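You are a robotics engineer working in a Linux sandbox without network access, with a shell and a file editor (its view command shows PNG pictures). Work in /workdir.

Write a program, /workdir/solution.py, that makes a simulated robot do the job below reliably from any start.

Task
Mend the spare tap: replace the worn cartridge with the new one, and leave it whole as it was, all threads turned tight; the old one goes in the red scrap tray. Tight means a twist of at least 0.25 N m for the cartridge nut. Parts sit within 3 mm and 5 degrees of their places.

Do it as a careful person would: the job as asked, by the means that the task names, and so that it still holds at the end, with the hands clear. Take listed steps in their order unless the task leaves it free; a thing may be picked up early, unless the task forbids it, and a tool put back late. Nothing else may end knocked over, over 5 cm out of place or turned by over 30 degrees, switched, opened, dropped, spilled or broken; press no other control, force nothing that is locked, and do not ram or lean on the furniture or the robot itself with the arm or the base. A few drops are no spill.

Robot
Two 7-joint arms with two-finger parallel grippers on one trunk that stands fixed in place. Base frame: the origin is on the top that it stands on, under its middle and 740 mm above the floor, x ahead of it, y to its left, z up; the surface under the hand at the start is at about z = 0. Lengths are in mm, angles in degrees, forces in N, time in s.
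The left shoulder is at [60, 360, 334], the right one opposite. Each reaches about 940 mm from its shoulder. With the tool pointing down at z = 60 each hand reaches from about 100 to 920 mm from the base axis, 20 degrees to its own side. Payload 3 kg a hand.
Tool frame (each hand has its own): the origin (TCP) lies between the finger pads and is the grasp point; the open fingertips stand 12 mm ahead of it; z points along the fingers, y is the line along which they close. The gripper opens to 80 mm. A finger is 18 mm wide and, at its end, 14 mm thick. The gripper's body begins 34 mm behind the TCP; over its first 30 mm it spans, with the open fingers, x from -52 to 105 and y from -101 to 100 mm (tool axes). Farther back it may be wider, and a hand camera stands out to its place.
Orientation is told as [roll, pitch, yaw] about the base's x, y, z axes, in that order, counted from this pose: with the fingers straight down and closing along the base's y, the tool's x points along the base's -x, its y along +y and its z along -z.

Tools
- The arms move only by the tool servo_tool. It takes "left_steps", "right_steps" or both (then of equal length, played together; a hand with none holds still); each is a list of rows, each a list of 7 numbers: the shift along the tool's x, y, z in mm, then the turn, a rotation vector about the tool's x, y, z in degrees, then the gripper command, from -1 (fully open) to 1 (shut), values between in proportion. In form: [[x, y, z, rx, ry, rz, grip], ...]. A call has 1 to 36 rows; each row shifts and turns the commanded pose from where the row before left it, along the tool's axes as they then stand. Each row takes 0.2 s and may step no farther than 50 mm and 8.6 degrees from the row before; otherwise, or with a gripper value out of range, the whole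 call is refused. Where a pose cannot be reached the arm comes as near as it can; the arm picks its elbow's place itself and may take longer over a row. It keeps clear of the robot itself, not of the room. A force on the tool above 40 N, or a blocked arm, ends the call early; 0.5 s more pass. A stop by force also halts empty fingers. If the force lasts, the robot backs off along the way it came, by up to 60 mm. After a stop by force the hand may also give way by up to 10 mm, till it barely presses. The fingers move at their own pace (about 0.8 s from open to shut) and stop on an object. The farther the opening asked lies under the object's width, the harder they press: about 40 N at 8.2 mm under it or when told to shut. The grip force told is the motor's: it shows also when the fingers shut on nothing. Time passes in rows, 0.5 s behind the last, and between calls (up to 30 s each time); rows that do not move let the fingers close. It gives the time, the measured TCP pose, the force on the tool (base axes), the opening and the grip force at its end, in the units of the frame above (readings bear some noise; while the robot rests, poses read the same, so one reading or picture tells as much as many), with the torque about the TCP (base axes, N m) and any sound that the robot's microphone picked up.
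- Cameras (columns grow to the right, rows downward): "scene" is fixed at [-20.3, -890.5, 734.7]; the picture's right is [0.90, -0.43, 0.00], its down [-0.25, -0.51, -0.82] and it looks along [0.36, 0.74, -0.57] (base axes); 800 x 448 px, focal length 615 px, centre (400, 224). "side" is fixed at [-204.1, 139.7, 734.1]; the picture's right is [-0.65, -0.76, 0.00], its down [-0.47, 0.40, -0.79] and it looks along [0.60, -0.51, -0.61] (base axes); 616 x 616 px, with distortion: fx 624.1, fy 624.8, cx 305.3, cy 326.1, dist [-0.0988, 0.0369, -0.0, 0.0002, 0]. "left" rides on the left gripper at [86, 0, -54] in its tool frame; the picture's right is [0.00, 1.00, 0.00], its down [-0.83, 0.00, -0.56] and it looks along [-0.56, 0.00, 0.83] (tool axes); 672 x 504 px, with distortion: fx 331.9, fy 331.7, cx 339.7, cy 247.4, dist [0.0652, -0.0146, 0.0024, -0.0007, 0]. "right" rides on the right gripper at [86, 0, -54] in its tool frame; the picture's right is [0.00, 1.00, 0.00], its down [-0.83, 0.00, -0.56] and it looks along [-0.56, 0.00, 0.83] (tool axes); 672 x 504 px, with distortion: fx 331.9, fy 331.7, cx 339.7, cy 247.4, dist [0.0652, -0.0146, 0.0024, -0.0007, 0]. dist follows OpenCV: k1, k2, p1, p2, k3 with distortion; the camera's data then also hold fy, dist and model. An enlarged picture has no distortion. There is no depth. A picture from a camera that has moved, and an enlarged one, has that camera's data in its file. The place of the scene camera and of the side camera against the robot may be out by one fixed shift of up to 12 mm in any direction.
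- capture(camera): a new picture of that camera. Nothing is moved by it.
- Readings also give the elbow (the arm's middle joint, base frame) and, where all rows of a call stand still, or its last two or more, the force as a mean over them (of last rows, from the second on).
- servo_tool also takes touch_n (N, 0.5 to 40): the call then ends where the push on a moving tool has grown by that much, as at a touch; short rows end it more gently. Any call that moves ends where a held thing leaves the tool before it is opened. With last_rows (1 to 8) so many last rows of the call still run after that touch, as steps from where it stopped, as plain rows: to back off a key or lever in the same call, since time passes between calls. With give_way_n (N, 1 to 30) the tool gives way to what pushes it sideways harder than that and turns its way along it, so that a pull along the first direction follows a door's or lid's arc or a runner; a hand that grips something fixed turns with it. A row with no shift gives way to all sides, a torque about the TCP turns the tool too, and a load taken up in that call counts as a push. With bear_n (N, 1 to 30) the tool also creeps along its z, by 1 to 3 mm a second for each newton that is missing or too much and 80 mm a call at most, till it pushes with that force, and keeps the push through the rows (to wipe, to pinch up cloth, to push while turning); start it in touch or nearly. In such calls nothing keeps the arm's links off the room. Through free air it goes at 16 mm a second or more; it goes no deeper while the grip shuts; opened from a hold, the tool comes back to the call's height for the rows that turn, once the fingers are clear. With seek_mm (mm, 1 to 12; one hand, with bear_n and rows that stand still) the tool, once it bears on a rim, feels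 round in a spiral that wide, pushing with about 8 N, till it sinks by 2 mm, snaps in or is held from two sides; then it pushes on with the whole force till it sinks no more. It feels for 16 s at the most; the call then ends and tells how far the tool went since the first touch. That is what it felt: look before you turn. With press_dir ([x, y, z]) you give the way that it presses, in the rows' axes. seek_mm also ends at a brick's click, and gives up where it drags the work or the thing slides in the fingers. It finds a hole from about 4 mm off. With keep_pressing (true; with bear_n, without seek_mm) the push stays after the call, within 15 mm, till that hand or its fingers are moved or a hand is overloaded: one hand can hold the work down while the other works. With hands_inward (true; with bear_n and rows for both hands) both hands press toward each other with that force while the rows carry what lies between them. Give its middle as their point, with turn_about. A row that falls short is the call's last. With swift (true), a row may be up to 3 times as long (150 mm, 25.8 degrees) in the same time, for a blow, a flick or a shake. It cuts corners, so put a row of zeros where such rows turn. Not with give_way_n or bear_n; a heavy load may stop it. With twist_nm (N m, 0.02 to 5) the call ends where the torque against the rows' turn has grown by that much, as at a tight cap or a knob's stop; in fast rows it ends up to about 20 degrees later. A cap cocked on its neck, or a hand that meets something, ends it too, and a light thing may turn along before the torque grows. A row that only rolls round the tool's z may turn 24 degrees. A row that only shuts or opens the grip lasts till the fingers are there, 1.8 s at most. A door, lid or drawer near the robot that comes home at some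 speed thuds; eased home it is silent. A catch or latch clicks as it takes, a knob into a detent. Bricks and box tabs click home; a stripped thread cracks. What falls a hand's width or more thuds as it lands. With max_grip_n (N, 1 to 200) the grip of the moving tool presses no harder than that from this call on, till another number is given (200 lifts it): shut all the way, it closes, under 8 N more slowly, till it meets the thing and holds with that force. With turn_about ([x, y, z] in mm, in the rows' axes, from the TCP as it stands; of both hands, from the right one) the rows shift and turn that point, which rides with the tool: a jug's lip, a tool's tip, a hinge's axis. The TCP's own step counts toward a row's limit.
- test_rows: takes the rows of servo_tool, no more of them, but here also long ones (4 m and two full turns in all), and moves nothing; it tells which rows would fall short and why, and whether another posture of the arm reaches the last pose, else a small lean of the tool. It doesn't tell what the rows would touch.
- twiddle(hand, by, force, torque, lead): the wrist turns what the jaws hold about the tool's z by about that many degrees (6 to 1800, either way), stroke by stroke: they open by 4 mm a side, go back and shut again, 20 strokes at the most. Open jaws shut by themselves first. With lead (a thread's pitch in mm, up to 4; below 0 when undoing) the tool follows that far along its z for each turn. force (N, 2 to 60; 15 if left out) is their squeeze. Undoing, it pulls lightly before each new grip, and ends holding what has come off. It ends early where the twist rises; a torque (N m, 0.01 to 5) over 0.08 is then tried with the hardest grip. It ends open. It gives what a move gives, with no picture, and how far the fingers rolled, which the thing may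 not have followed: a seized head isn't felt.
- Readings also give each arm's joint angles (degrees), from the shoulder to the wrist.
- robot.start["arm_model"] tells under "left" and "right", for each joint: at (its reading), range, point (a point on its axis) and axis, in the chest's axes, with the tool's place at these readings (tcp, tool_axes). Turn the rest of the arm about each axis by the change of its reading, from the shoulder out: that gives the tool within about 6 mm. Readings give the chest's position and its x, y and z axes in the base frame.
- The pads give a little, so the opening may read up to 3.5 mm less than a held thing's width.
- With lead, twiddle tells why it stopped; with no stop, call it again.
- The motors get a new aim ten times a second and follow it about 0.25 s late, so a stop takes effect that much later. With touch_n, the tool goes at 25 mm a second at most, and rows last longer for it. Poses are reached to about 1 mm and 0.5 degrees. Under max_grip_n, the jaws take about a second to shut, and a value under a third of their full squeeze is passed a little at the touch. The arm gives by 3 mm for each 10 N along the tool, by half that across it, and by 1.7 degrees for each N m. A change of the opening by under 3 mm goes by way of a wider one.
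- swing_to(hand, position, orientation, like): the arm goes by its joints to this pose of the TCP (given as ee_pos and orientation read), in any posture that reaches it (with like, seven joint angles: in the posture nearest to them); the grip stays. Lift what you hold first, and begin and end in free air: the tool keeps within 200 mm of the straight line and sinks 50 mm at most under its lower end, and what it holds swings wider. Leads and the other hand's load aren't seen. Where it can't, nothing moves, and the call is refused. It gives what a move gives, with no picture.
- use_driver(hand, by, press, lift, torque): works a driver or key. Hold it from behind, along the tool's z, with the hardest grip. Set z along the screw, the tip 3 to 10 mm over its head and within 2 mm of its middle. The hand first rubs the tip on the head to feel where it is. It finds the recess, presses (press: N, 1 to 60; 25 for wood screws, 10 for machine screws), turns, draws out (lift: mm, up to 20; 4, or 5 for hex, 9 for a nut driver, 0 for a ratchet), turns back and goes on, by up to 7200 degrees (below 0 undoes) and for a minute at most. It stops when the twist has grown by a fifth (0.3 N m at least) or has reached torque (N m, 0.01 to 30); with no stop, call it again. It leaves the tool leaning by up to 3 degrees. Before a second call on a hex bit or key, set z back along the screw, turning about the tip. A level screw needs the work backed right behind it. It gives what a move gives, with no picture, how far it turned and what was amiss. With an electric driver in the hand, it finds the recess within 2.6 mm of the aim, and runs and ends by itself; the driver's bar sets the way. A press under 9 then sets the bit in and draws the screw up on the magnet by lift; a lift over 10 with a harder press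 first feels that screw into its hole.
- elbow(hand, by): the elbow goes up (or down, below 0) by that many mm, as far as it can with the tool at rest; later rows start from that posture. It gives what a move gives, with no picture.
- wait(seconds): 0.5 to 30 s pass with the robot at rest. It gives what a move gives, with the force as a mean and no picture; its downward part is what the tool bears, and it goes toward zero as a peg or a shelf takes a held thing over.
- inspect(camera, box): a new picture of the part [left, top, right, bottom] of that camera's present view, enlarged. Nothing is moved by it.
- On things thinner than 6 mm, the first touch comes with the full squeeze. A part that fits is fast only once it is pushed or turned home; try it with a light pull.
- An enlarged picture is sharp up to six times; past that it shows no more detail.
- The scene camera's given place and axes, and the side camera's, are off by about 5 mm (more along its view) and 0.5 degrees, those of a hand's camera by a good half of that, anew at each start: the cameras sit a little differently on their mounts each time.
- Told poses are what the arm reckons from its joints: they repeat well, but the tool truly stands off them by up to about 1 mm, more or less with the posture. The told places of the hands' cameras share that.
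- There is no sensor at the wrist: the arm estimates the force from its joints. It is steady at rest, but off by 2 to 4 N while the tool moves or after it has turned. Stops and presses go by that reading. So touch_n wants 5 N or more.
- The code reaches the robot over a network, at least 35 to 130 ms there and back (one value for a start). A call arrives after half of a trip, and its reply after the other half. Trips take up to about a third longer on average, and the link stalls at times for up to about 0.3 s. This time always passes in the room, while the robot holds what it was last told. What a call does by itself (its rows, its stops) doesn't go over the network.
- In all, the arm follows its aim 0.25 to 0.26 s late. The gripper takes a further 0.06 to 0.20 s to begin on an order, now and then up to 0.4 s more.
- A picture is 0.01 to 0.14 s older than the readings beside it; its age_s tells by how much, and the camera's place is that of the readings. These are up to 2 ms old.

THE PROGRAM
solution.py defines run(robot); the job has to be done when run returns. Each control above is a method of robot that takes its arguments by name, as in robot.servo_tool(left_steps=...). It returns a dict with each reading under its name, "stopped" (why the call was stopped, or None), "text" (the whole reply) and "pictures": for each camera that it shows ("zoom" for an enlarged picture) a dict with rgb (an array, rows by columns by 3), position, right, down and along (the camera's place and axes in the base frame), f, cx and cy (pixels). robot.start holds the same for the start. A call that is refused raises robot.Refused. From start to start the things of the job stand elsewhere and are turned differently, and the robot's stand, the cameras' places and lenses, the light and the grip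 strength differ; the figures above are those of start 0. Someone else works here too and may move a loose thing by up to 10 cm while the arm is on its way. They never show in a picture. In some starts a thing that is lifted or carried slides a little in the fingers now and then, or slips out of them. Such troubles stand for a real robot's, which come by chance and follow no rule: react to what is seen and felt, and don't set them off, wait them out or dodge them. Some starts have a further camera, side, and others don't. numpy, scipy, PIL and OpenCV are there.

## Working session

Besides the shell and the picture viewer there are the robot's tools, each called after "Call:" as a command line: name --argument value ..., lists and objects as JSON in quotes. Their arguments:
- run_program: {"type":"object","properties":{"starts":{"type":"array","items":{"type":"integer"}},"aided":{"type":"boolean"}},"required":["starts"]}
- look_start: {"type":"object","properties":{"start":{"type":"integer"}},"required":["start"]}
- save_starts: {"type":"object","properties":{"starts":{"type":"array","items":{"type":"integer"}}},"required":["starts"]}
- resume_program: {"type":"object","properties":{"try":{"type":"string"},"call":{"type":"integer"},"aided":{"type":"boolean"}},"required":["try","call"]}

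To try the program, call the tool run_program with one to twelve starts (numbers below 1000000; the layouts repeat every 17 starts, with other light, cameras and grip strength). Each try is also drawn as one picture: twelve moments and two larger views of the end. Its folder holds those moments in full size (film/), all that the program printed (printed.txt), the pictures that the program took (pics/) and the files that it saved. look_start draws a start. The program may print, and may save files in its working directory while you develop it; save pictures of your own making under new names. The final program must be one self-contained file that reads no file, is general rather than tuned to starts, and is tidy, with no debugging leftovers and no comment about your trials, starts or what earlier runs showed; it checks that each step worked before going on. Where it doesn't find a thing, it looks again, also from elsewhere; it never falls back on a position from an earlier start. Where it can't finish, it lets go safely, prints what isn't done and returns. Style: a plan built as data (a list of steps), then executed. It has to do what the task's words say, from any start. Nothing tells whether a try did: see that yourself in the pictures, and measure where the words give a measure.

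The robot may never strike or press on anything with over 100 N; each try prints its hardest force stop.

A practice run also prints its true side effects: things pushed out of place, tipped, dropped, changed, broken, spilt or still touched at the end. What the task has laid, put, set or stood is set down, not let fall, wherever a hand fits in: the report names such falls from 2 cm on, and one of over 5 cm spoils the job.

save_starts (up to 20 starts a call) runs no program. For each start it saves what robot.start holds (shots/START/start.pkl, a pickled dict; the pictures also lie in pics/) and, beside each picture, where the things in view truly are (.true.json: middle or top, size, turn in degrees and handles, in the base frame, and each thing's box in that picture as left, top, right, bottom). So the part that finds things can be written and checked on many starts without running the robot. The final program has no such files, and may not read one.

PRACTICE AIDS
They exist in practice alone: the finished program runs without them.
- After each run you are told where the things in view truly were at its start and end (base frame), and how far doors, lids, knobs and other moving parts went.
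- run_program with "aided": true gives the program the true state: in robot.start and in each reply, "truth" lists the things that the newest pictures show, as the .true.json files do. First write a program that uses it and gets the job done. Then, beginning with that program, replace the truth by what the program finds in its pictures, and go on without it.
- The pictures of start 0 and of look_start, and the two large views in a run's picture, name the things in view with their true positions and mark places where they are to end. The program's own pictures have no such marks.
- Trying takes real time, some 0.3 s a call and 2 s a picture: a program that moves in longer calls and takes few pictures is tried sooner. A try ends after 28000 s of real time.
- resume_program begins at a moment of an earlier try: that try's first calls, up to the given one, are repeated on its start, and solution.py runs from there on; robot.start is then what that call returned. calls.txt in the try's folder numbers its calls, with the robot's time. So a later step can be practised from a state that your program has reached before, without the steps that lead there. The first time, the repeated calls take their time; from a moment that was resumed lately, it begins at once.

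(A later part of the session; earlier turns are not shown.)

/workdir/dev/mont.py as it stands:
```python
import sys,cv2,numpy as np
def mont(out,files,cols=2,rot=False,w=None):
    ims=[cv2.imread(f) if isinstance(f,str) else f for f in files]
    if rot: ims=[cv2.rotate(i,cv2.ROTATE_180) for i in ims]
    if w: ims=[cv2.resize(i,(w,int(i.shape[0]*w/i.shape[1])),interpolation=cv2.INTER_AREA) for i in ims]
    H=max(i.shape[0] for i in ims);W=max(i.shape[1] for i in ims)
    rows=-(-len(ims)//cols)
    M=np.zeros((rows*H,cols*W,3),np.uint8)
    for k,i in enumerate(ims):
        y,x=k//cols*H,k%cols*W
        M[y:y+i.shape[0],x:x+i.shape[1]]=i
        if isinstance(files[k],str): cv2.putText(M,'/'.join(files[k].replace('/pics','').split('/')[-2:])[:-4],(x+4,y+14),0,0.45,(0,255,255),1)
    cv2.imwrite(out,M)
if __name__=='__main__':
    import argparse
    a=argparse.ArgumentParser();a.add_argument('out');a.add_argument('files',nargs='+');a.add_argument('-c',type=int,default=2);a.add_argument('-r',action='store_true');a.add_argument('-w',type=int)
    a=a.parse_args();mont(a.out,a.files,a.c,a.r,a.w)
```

```bash
cd /workdir && cat src/g_hands.py src/h_job.py
```

```text
# ---------------------------------------------------------------- handling

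HOVER = 70.0   # how far behind its grip the hand stops to look


def opening_for(thing):
    return min(thing.grip_width + 20, FULLY_OPEN)


class Hands(Scout):
    """Picks things up and puts them down without touching anything else."""

    def grips(self, thing, drawback):
        """Tool poses in the thing's frame, the best first; `drawback` is the caller's own cost of each."""
        pose, points = self.poses[thing], self.obstacles(thing)
        hand, ranked = hand_shape(opening_for(thing)), []
        for yaw, lean in itertools.product(range(0, 360, 15), range(-180, 180, 5)):
            grip = tool_pose((0, 0, thing.grip_height), yaw, lean)
            tool = pose @ grip
            slant = 180 - tilt_of(tool)
            if slant > 58 or abs(tool[2, 1]) > 0.3 or (lean % 15 and tilt_of(pose) < 45):
                continue
            cost = abs(lean) + 0.3 * slant + 1.5 * crowding(tool) + 0.04 * abs(tool_yaw(tool) - tool_yaw(self.arm.aim))
            if thing.shape is CARTRIDGE:
                cost += min(4 * abs(wrapped(yaw, period=90)), 75)
            ranked.append((cost + drawback(grip), grip))
        ranked.sort(key=lambda entry: entry[0])
        for first in range(0, len(ranked), 40):
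            batch = []
            for cost, grip in ranked[first:first + 40]:
                gap = min(clearance(hand, backed_off(pose @ grip, back), points) for back in (0, 20, 45))
                if min(gap, lowest(hand, pose @ grip), clearance(hand, grip, thing.shape.cloud)) > 1.5:
                    batch.append((cost + 1.2 * max(0, 12 - gap), grip))
            yield from (grip for _, grip in sorted(batch, key=lambda entry: entry[0]))

    def lift_needed(self, thing, pose):
        return max(thing.entry + 18 - lowest(thing.shape, pose), 10) if self.on_tap(pose) else 30

    def grasp(self, thing, drawback):
        """Look at the thing from just above, then shut the fingers on it."""
        arm, pose = self.arm, self.poses[thing]
        rise = self.lift_needed(thing, pose)
        tool = self.go_to_first(((backed_off(pose @ grip, HOVER), [pose @ grip, raised(pose @ grip, rise)], pose @ grip)
                                 for grip in self.grips(thing, drawback)), "it")
        self.confirm(thing)
        seen = self.poses[thing]
        twist = 0 if thing.round else bearing((inverse(pose) @ seen)[:3, 0])
        if thing.shape is CARTRIDGE:
            seen = seen @ turn(yaw=wrapped(twist, period=90) - twist)
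        if mismatch(thing.shape, pose, seen) > 5:
            raise Misplaced("it has shifted")
        tool = seen @ inverse(pose) @ tool
        arm.fingers(opening_for(thing))
        arm.move(backed_off(tool, 50), step=20)
        if arm.feel(tool, force=9) > 3:
            raise Mishap("the fingers met something on the way to it")
        self.shut_on(thing)

    def shut_on(self, thing):
        self.arm.fingers(0)
        if not -4 < self.arm.width - thing.grip_width < 4.5:
            raise Mishap("the fingers did not shut on it")
        self.held, self.hold = thing, inverse(self.arm.pose) @ self.poses.pop(thing)
        self.square_up_stem()

    def has_hold(self):
        return self.held is not None and self.arm.width > 0.6 * self.held.grip_width

    def check_hold(self):
        if not self.has_hold():
            raise Mishap("it slipped out")

    def let_go(self, floor):
        """Open the fingers, back away from what they held, and see that it stays."""
        thing, self.held = self.held, None
        self.poses[thing] = settled(thing.shape, self.arm.pose @ self.hold, floor)
        self.arm.fingers(opening_for(thing))
        self.arm.move(backed_off(self.arm.aim, HOVER), step=25)
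        self.arm.fingers(FULLY_OPEN)
        self.confirm(thing)

    def free_spots(self):
        """Places on the table with room around them, the handiest first."""
        tap = self.poses[TAP][:2, 3]
        spots = tap + lattice(span(210, 15), span(210, 15), [0])[:, :2]
        to_idle_arm = length(spots - IDLE_SHOULDER)
        room = cKDTree(self.obstacles()[:, :2]).query(spots)[0]
        usable = (room > 35) & (spots[:, 0] > 110) & (to_idle_arm > 215) & (abs(length(spots - OWN_SHOULDER) - 530) < 210)
        merit = (np.minimum(room, 80) - 0.08 * length(spots - tap)
                 - 0.3 * np.maximum(0, 260 - to_idle_arm) - 0.3 * np.maximum(0, 200 - length(spots)))
        chosen = []
        for i in np.argsort(-merit):
            if usable[i] and len(chosen) < 8 and all(length(spots[i] - spot) > 35 for spot in chosen):
                chosen.append(spots[i])
        return chosen

    def resting_tools(self, spots, floor):
        """Tool poses that rest the held thing on one of the spots, as near to upright as can be."""
        thing, points = self.held, self.obstacles(*([TRAY] if floor else []))
        hand, now = hand_shape(opening_for(thing)), tool_yaw(self.arm.aim)
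        upright = math.degrees(math.atan2(self.hold[0, 2], -self.hold[2, 2]))
        for tilt, spot in itertools.product((0, 8, -8, 16, -16, 90, -90, 100, -100), spots):
            lean, ranked = wrapped(upright + tilt), []
            for yaw in now + np.arange(0, 360, 20) if abs(lean) < 58 else ():
                tool = tool_pose((0, 0, 0), yaw, lean)
                tool = shift(*spot - (tool @ self.hold)[:2, 3], floor - lowest(thing.shape, tool @ self.hold)) @ tool
                if lowest(hand, tool) > floor + 1.5 and crowding(tool) < 10:
                    gap = min(clearance(shape, raised(pose, rise), points) for rise in (0, 35)
                              for shape, pose in ((hand, tool), (thing.shape, tool @ self.hold)))
                    if gap > 8:
                        ranked.append((0.04 * abs(tool_yaw(tool) - now) - min(gap, 25), tool))
            yield from (tool for _, tool in sorted(ranked, key=lambda entry: entry[0])[:4])

    def set_down(self, on=None):
        """Rest the held thing on a free spot of the table, or in the middle of the tray."""
        thing, arm = self.held, self.arm
        spots, floor = ([self.poses[TRAY][:2, 3]], TRAY_FLOOR) if on is TRAY else (self.free_spots(), 0.0)
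        for _ in range(3):
            before = self.hold
            self.go_to_first(((raised(tool, 40), [raised(tool, -3), backed_off(tool, HOVER)], None)
                              for tool in self.resting_tools(spots, floor)), "a place for it")
            view = self.measure_hold()
            if view is None or tilt_of(inverse(before) @ self.hold) < 4:
                break
        if on is TRAY and view and not self.still_there(TRAY, view):
            del self.poses[TRAY]
            self.search(TRAY)
            raise Misplaced("the tray was not seen under it")
        doubt = 0 if view else 18
        gap = lowest(thing.shape, arm.pose @ self.hold) - floor
        target = raised(arm.aim, -gap - 1.5 - doubt)
        arm.move(raised(target, 12 + 2 * doubt), step=15)
        if arm.feel(target, force=7, step=3) > 8 + 2 * doubt:
            raise Mishap("something is in its way")
        self.check_hold()
        self.let_go(floor)

    def recover(self, thing):
        """After a mishap: get the hand clear, and forget where the thing was unless it is still held."""
        arm = self.arm
        arm.play([arm.aim] * 3)
        if not self.has_hold():
            self.held = None
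            self.poses.pop(thing, None)
            if arm.opening == 0 and arm.width > 3:
                arm.fingers(arm.width + 15)
        with suppress(Mishap):
            back = arm.aim if self.held else backed_off(arm.aim, 40)
            arm.move(back, raised(back, max(0, 175 - back[2, 3])), step=20)
        if not self.held:
            arm.fingers(FULLY_OPEN)

    def stand_down(self):
        """Put down whatever is held, and get the hand clear."""
        thing, arm = self.held, self.arm
        with suppress(Mishap):
            if self.has_hold():
                self.set_down()
        with suppress(Mishap):
            if self.has_hold():
                arm.feel(raised(arm.aim, -arm.aim[2, 3]), force=7)
        self.held = None
        with suppress(Mishap):
            self.recover(thing)


# ---------------------------------------------------------------- the job

def rolled(start, angle):
    """Rows that turn the hand about its own axis, anticlockwise for an angle above 0."""
    count = max(1, math.ceil(abs(angle) / 23))
    return [start @ turn(yaw=-angle * row / count) for row in range(count + 1)]


class Repair(Hands):
    """The steps that the plan is made of."""

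    def __init__(self, robot):
        super().__init__(robot)
        self.stroke = None     # the yaws between which the hand can turn the nut
        self.fast = set()      # parts that were felt to go home
        self.misses = 0        # times running that a part did not go onto the tap

    def clear_idle_arm(self):
        away = -135.0
        position = moved(shift(*IDLE_SHOULDER) @ turn(yaw=away), (450, 0, 430))
        reply = self.robot.swing_to(hand="right", position=position.tolist(), orientation=[0, 0, away],
                                    like=[away, -15, 0, 120, 0, 70, 0])
        if length(reply["right_ee_pos"] - position) > 50:
            raise Unfinished("the right arm did not get out of the way")
        self.arm.fingers(FULLY_OPEN)

    def find_stroke(self):
        nut = moved(self.seat_of(NUT), (0, 0, NUT.grip_height - 2))
        middle = easiest_yaw(nut)
        for half in (110, 80, 55, 45, 35, 25):
            sweep = [tool_pose(nut, middle + side * (half + 3)) for side in (0, -1, 1)]
            if self.way_to(tool_pose(nut + (0, 0, 120), middle), *sweep):
                self.stroke = (middle - half, middle + half)
                return
        raise Unfinished("the hand has no room to turn the nut")

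    def take_off(self, thing):
        self.persist(thing, self.is_aside, self.set_down)

    def scrap(self, thing):
        self.persist(thing, self.is_scrapped, lambda: self.set_down(on=TRAY))

    def fit(self, thing):
        def drawback(grip):
            """Grips that would need an awkward yaw at the tap come later."""
            yaw = tool_yaw(self.seat_of(thing) @ grip)
            return 0 if thing.round else np.clip(2 * max(self.stroke[0] - yaw, yaw - self.stroke[1]) + 10, 0, 50)

        self.persist(thing, self.is_fitted, self.put_on_tap, drawback)

    def look_over(self):
        """With the hand lifted clear, see that the worn cartridge is still in the tray."""
        self.scrap(WORN)
        if self.arm.pose[2, 3] < 250:
            self.check_bench()

    def is_aside(self, thing):
        return abs(self.poses[thing][2, 3]) < 2 and tilt_of(self.poses[thing]) < 5

    def is_scrapped(self, thing):
        points = moved(inverse(self.poses[TRAY]) @ self.poses[thing], thing.shape.cloud)
        return np.abs(points[:, :2]).max() < 52 and points[:, 2].min() < TRAY_FLOOR + 3

    def is_fitted(self, thing):
        error = inverse(self.seat_of(thing)) @ self.poses[thing]
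        return (thing in self.fast and length(error[:3, 3]) < 3 and tilt_of(error) < 4
                and (thing is not LEVER or abs(bearing(error[:3, 0])) < 3))

    def persist(self, thing, is_done, put, drawback=lambda grip: 0):
        """Pick the thing up and put it where it belongs, till it is seen to be there."""
        checked = False
        for _ in range(16):
            try:
                if not checked:
                    self.check_bench()
                    checked = True
                if self.held is None:
                    if thing not in self.poses:
                        self.search(thing, near=self.arm.pose[:3, 3])
                    if is_done(thing):
                        return
                    self.pick_up(thing, drawback)
                put()
            except Misplaced as change:
                print(f"  {thing.name}: {change}")
            except Mishap as mishap:
                print(f"  {thing.name}: {mishap}")
                self.recover(thing)
        raise Unfinished(f"the {thing.name} could not be put in its place")

    def pick_up(self, thing, drawback):
        pose = self.poses[thing]
        self.fast.discard(thing)
        if thing is NUT and self.on_tap(pose) and pose[2, 3] < NUT.seat + THREAD_LENGTH + 1.5 and tilt_of(pose) < 5:
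            self.unscrew()
        else:
            self.grasp(thing, drawback)
        self.arm.move(raised(self.arm.aim, self.lift_needed(thing, self.arm.pose @ self.hold)), step=14)
        self.check_hold()

    def tool_at_seat(self, seat):
        """The tool pose that puts the held thing in this seat."""
        if self.held.round:
            yaw = self.stroke[1] if self.held is NUT else np.mean(self.stroke)
            seat = seat @ turn(yaw=yaw - tool_yaw(seat @ inverse(self.hold)))
        return seat @ inverse(self.hold)

    def seat_as_seen(self, thing, view):
        """The thing's seat, going by where the tap is in the same picture as the held thing."""
        stack = Shape(*(Shape(part.shape, at=pose) for part, pose in self.poses.items() if part is TAP or self.on_tap(pose)))
        fit = refine(stack, np.eye(4), [view], [], (0.6, 0.6, 0, 0, 0, 0))
        return (fit.pose if fit.share > 0.4 and length(fit.pose[:3, 3]) < 2.5 else np.eye(4)) @ self.seat_of(thing)

    def put_on_tap(self):
        """Lower the held thing into its seat. If it is badly held for that, set it down for a new grip."""
        thing, arm = self.held, self.arm
        above = thing.entry - thing.seat
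        rest = THREAD_LENGTH if thing is NUT else 0
        tool, view = self.tool_at_seat(self.seat_of(thing)), None
        way = self.misses < 3 and tilt_of(tool) > 162 and self.way_to(raised(tool, above + 25), raised(tool, rest - 6))
        if way:
            arm.move(*way)
            view = self.measure_hold()
        if view:
            tool = self.tool_at_seat(self.seat_as_seen(thing, view))
        if not (view and tilt_of(tool) > 162 and arm.reaches([raised(tool, above + 25), raised(tool, rest - 5)])
                and clearance(hand_shape(thing.grip_width), raised(tool, rest), self.obstacles()) > 0.5):
            self.misses = 0
            return self.set_down()
        if self.misses:
            tool = shift(*moved(turn(yaw=120 * self.misses), (0.8, 0, 0))) @ tool
        if tilt_of(inverse(arm.aim) @ tool) > 2:
            arm.move(raised(tool, above + 25))
        arm.move(raised(tool, above + 5), step=10)
        self.misses += 1
        arm.sounds.clear()
        short = arm.feel(raised(tool, rest - 4), force=10) - 4
        self.check_hold()
        if short > (5 if thing.snaps else 2.2):
            raise Mishap(f"it stopped {short:.0f} mm short of its seat")
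        if thing is NUT:
            self.screw_down()
        elif thing.snaps:
            self.press_home(tool)
        self.misses = 0
        self.fast.add(thing)
        self.let_go(thing.seat)

    def press_home(self, tool):
        """Press till the catch is heard to take, then ease off."""
        arm = self.arm
        start = arm.aim
        for depth in (4, 7, 10):
            arm.play([raised(start, -depth / 2), raised(start, -depth)])
            is_home = arm.sounds[-1:] == ["snap"] and arm.pose[2, 3] < tool[2, 3] + 2.5
            if is_home:
                break
        arm.play([raised(arm.aim, arm.pose[2, 3] - arm.aim[2, 3] - 1.5)])
        if not is_home:
            raise Mishap("it did not snap in")

    def nut_grip(self, yaw, height):
        return tool_pose(moved(self.poses[TAP], (0, 0, height + NUT.grip_height)), yaw)

    def regrip_nut(self, yaw, height):
        """Let go of the nut, whose foot is at this height, and take hold of it at another yaw."""
        arm = self.arm
        self.held, self.poses[NUT] = None, raised(self.poses[TAP], height)
        square = self.nut_grip(tool_yaw(arm.aim), height + 0.5)
        stop = arm.play([NUT.grip_width + 12, *glide(arm.aim, square), *rolled(square, yaw - tool_yaw(square))])
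        if stop:
            raise Mishap(stop)
        arm.move(arm.aim)
        arm.play([self.nut_grip(yaw, height + 0.5)])
        self.shut_on(NUT)

    def unscrew(self):
        """Turn the nut stroke by stroke till it follows a light pull."""
        arm, (first, last) = self.arm, self.stroke
        height = self.poses[NUT][2, 3]
        self.go_to_first([(self.nut_grip(first, height + HOVER), [], None)], "it")
        self.confirm(NUT)
        arm.move(self.nut_grip(first, height + 30))
        if arm.feel(self.nut_grip(first, height + 0.5), force=9) > 3:
            raise Mishap("the fingers met something on the way to it")
        self.shut_on(NUT)
        for _ in range(math.ceil(360 * (THREAD_TURNS + 2) / (last - first))):
            height = min(height + THREAD_PITCH * (last - first) / 360, NUT.seat + THREAD_LENGTH)
            arm.play(rolled(self.nut_grip(first, height + 1.5), last - first))
            before, slack = arm.pose[2, 3], arm.aim
            arm.play([raised(slack, 1.5), raised(slack, 3)])
            self.check_hold()
            if arm.pose[2, 3] - before > 1.8:
                return
            arm.play([raised(slack, -1)])
            self.regrip_nut(first, height)
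        self.held = None
        raise Mishap("it does not come loose")

    def screw_down(self):
        """Turn the nut stroke by stroke till two strokes running end at the tightening twist."""
        arm, (first, last) = self.arm, self.stroke
        turned, stops = 0.0, 0
        while stops < 2 and turned < 360 * (THREAD_TURNS + 1.5):
            self.regrip_nut(last, NUT.seat + max(0, THREAD_LENGTH - THREAD_PITCH * turned / 360))
            stop = arm.play(rolled(raised(arm.aim, -1.2), first - last), twist_nm=TIGHTENING_TWIST)
            self.check_hold()
            turned += last - tool_yaw(arm.pose)
            stops = stops + 1 if stop and "torque" in stop else 0
        if stops < 2 or turned < 360 * (THREAD_TURNS - 0.6):
            self.held = None
            raise Mishap(f"it did not run down and come tight as it should ({turned / 360:.1f} turns)")


PLAN = [
    ("turn the right arm out of the way", Repair.clear_idle_arm),
    ("find the tap", Repair.find_tap),
    ("measure where the tap stands", Repair.measure_tap),
    ("find the scrap tray and the new cartridge", Repair.map_bench),
    ("find room to turn the nut", Repair.find_stroke),
    ("pull the lever off", Repair.take_off, LEVER),
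    ("pull the dome off", Repair.take_off, DOME),
    ("unscrew the cartridge nut", Repair.take_off, NUT),
    ("put the worn cartridge in the scrap tray", Repair.scrap, WORN),
    ("put the new cartridge in", Repair.fit, NEW),
    ("screw the cartridge nut tight", Repair.fit, NUT),
    ("press the dome on", Repair.fit, DOME),
    ("press the lever on", Repair.fit, LEVER),
    ("lift the hand clear and look the bench over", Repair.look_over),
]


def run(robot):
    repair = Repair(robot)
    for number, (title, step, *arguments) in enumerate(PLAN):
        print(title)
        try:
            step(repair, *arguments)
        except (Unfinished, Mishap, robot.Refused) as reason:
            print(f"Stopped: {reason}. Not done: {'; '.join(title for title, *_ in PLAN[number:])}.")
            repair.stand_down()
            return
    print("The tap is mended.")
```

```bash
cd /workdir && cat dev/tail.py dev/build.sh; cat dev/vt.py
```

```text
# ======== dev only: logs and picture dumps; the truth is stored but never used
import pickle, time, sys, os
LOG=open('log.txt','w')
_print=print
def log(*a): _print(*a,file=LOG,flush=True)
def print(*a):
    log(*a)
    if a[0].startswith(('  ','Stopped','The tap')): _print(a[0][:110])
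def fmt(P): return 'None' if P is None else '%s yaw %.1f tilt %.1f'%(P[:3,3].round(1).tolist(),bearing(P[:3,0]),tilt_of(P))
class Spy:
    def __init__(s,r): s.r=r; s.n=0; s.tests=0
    def __getattr__(s,k): return getattr(s.r,k)
    def test_rows(s,**k):
        r=s.r.test_rows(**k)
        if 'short' in r['text']: log('      ? fails',r['text'][:150].replace('\n',' '))
        return r
    def servo_tool(s,**k):
        r=s.r.servo_tool(**k); st=k.pop('left_steps')
        extra=[l[:90] for l in r['text'].split('\n') if not l.startswith(('left_','right_','chest','left joints','right joints','stops so'))]
        log('      .',sys._getframe(2).f_code.co_name,sys._getframe(3).f_code.co_name,len(st),k or '',r['left_ee_pos'],r['left_orientation'],'lag',(r['left_ee_pos']-JOB[0].arm.aim[:3,3]).round(1).tolist(),'F',np.round(r['left_contact_force']).tolist(),'Tz',r['left_ft_torque'][2],'w',r['left_width'],r['left_grasp_force'],extra)
        return r
    def inspect(s,**k):
        r=s.r.inspect(**k); j=JOB[0]; f=sys._getframe(2); names=[]; t=None
        while f and f.f_code.co_name!='run':
            names.append(f.f_code.co_name); t=t or f.f_locals.get('thing'); f=f.f_back
        tag=[n for n in names if n in('find_tap','measure_tap','examine','search','confirm','check_bench','measure_hold')][0]
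        tag=dict(find_tap='survey',measure_tap='calib',measure_hold='hold',check_bench='bench').get(tag,tag)
        if tag in('examine','search','confirm','hold'): tag+=' '+t.name
        pic=dict(r['pictures']['zoom']); pic.update(truth=r.get('truth'),tool=j.arm.pose,tag=tag,opening=j.arm.width,cast=j.eye.cast,mount=j.eye.mount,poses={k.name:v for k,v in j.poses.items()},hold=j.hold)
        pickle.dump(pic,open('v%03d_%s.pkl'%(s.n,tag.replace(' ','_')),'wb'))
        tn={'lever':'spare tap lever','dome':'tap dome'}.get(t.name,t.name) if t else None
        log('   picture',s.n,tag,[(o['centre'],o['yaw'],o['tilt']) for o in r.get('truth') or [] if o['name']==tn]); s.n+=1
        return r
JOB=[]; FITS=[]
def wrap(owner,name,after):
    f=owner[name] if isinstance(owner,dict) else getattr(owner,name)
    def g(*a,**k):
        t0=time.process_time(); r=f(*a,**k); after(r,*a,dt=time.process_time()-t0); return r
    owner.__setitem__(name,g) if isinstance(owner,dict) else setattr(owner,name,g)
G=globals()
wrap(Bench,'__init__',lambda r,s,*a,dt:JOB.append(s))
wrap(G,'refine',lambda r,*a,dt:FITS.append(r))
wrap(G,'best_fit',lambda r,*a,dt:FITS.append(r))
wrap(G,'locate',lambda r,t,*a,dt:log('   locate',t.name,'OK' if r is not None else 'NO',fmt(FITS[-1].pose),'share %.2f ev %.0f %.1fs'%(*FITS[-1][1:],dt)))
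wrap(G,'calibrate',lambda r,sg,*a,dt:log('   calibrate',len(sg),fmt(r[0]),'lever',fmt(r[1])))
wrap(G,'likely_places',lambda r,t,*a,dt:log('   places',t.name,np.round(r).tolist()))
wrap(G,'find_tray',lambda r,*a,dt:log('   tray',fmt(r)))
wrap(Scout,'still_there',lambda r,s,t,*a,dt:t is TRAY or log('   still',t.name,r,'%.2f'%FITS[-1].share))
wrap(Scout,'measure_hold',lambda r,s,dt:log('   hold',s.held.name,fmt(DOWN@s.hold)))
wrap(Scout,'thin_clutter',lambda r,s,dt:np.save('clutter.npy',s.clutter))
wrap(Scout,'search',lambda r,s,t,*a,dt:print('    found %s %s'%(t.name,fmt(s.poses[t]))))
wrap(Repair,'seat_as_seen',lambda r,s,t,*a,dt:log('   seat',t.name,fmt(FITS[-1].pose),'share %.2f'%FITS[-1].share,'stroke',np.round(s.stroke)))
_run=run
def run(robot):
    cv2.setNumThreads(1)
    _run(Spy(robot)); log('cpu',time.process_time())
#!/bin/bash
cd /workdir; cat src/[a-h]_*.py > solution.py; [ "$1" = final ] || cat dev/tail.py $1 >> solution.py; python3 -m py_compile solution.py && wc -l solution.py
import glob,pickle,sys,time,types
CAST={}
src=''.join(open(f).read() for f in sorted(glob.glob('/workdir/src/[a-d]_*.py')))
exec(compile(src,'src','exec'))
sys.path.insert(0,'/workdir/dev')
from mont import mont
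np.set_printoptions(precision=2,suppress=True,linewidth=180)
def load(f,mount=np.eye(4)):
    p=pickle.load(open(f,'rb')); ex=p.get('extra') or {}
    cam=types.SimpleNamespace(mount=mount,cast=p.get('cast'))
    v=View(cam,p,p['tool'],p.get('opening',ex.get('width',80) if 'hold' in p['tag'] else 80)); v.p=p; v.file=f
    if cam.cast is None:
        r=f.rsplit('/',1)[0]
        if r not in CAST:
            q=pickle.load(open(glob.glob(r+'/v000*')[0],'rb')); w=View(cam,q,q['tool'],80); CAST[r]=np.median(w.chroma[w.free==0],axis=0)
        cam.cast=CAST[r]
    v.truth={o['name']:o for o in p['truth'] or []}
    return v
def views(run,pat,mount=np.eye(4)): return [load(f,mount) for f in sorted(glob.glob(f'{run}/v*{pat}*.pkl'))]
def runs(p): return sorted(glob.glob('/workdir/runs/'+p),key=lambda r:(r.split('_start')[0],int(r.split('start')[1])))
def lever_from(dots): return shift(*dots.mean(axis=0)-DOTS.mean(axis=0))@turn(yaw=bearing(dots[0]-dots[1])-90)
def draw(v,items,others=(),scale=1.5,gain=1.4,txt=None,crop=None):
    im=cv2.resize(np.clip(v.p['rgb'][:,:,::-1]*gain,0,255).astype(np.uint8),None,fx=scale,fy=scale,interpolation=cv2.INTER_CUBIC)
    for k,(sh,P) in enumerate(items):
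        pts,_=v.outline(sh,P,[o for o in others if o[0] is not sh],2.0)
        for u in (v.pixels(pts)+.5)*scale-.5: cv2.circle(im,tuple(np.round(u*16).astype(int).tolist()),14,[(0,255,0),(0,0,255),(255,255,0),(255,0,255),(0,255,255)][k%5],-1,cv2.LINE_AA,4)
    cv2.putText(im,txt or v.file.split('start')[1][:-4],(4,22),0,.7,(0,255,255),2)
    return im
def ortho(v,frame,xs,ys,res=8,gain=1.5):
    gx,gy=np.meshgrid(np.arange(xs[0],xs[1],1/res),np.arange(ys[1],ys[0],-1/res))
    im=v.sample(np.clip(v.p['rgb'][:,:,::-1]*gain,0,255).astype(np.uint8),moved(frame,np.dstack([gx,gy,0*gx]))); ov=im.copy()
    for x in range(int(np.ceil(xs[0]/5)*5),xs[1],5): u=int((x-xs[0])*res); cv2.line(ov,(u,0),(u,9999),(255,255,0),1)
    for y in range(int(np.ceil(ys[0]/5)*5),ys[1],5): u=int((ys[1]-y)*res); cv2.line(ov,(0,u),(9999,u),(255,255,0),1)
    im=cv2.addWeighted(im,.82,ov,.18,0)
    for x in range(int(np.ceil(xs[0]/10)*10),xs[1],10): cv2.putText(im,str(x),(int((x-xs[0])*res)+1,im.shape[0]-4),0,.4,(0,255,255))
    for y in range(int(np.ceil(ys[0]/10)*10),ys[1],10): cv2.putText(im,str(y),(1,int((ys[1]-y)*res)-1),0,.4,(0,255,255))
    return im
M=pickle.load(open('/workdir/dev/mounts.pkl','rb'))
NAMES={'new cartridge':NEW,'worn cartridge':WORN,'cartridge nut':NUT,'tap dome':DOME,'spare tap lever':LEVER,'scrap tray':TRAY}
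BY={t.name.replace(' ','_'):t for t in NAMES.values()}
MID={NEW:(-1.5,0,33),WORN:(-1.5,0,33),NUT:(0,0,11.5),DOME:(0,0,22),LEVER:(27.6,0,12.6),TRAY:(0,0,12.5)}
def true_poses(v):
    out={}
    for o in v.p['truth'] or []:
        if o['name'] in NAMES:
            t=NAMES[o['name']]; P=shift(*o['centre'])@turn(yaw=o['yaw']+90)@shift(*-np.array(MID[t])); P[2,3]=o['foot_top_z'][0] if o['tilt']<3 else P[2,3]
            out[t]=P
    return out
def thing_of(v): return BY[v.file.split('/')[-1][:-4].split('_',2)[2]]
def scene(v,r,t): return [(TAP.shape,shift(z=-108)@M[r][1])]+[(k.shape,P) for k,P in true_poses(v).items() if k is not t]
def crop(im,v,P,sh,half,scale):
    c=(v.pixels(moved(P,sh.middle))*scale).astype(int); h=int(half/v.pixel_size(P[:3,3])*scale)
    big=cv2.copyMakeBorder(im,3*h,3*h,3*h,3*h,0); o=big[c[1]+2*h:c[1]+4*h,c[0]+2*h:c[0]+4*h]
    return cv2.resize(o,(600,600),interpolation=cv2.INTER_AREA) if o.size else np.zeros((600,600,3),np.uint8)
def tile(v,sh,Ps,others=(),half=45,txt=''):
    sc=300/(half/v.pixel_size(Ps[0][:3,3]))
    im=crop(draw(v,[(sh,P) for P in Ps],others,scale=sc,gain=1.25,txt=' '),v,Ps[0],sh,half,sc)
    cv2.putText(im,v.file.split('start')[1][:-4]+' '+txt,(4,22),0,.7,(0,255,255),2); return im

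FITS=[]
_bf=best_fit
def best_fit(*a):
    f=_bf(*a); FITS.append(f); return f
def colour_share(t,P,V): return np.concatenate([v.coloured_like(t)[v.patch(t.shape,P)*v.free>0] for v in V]).mean()
```

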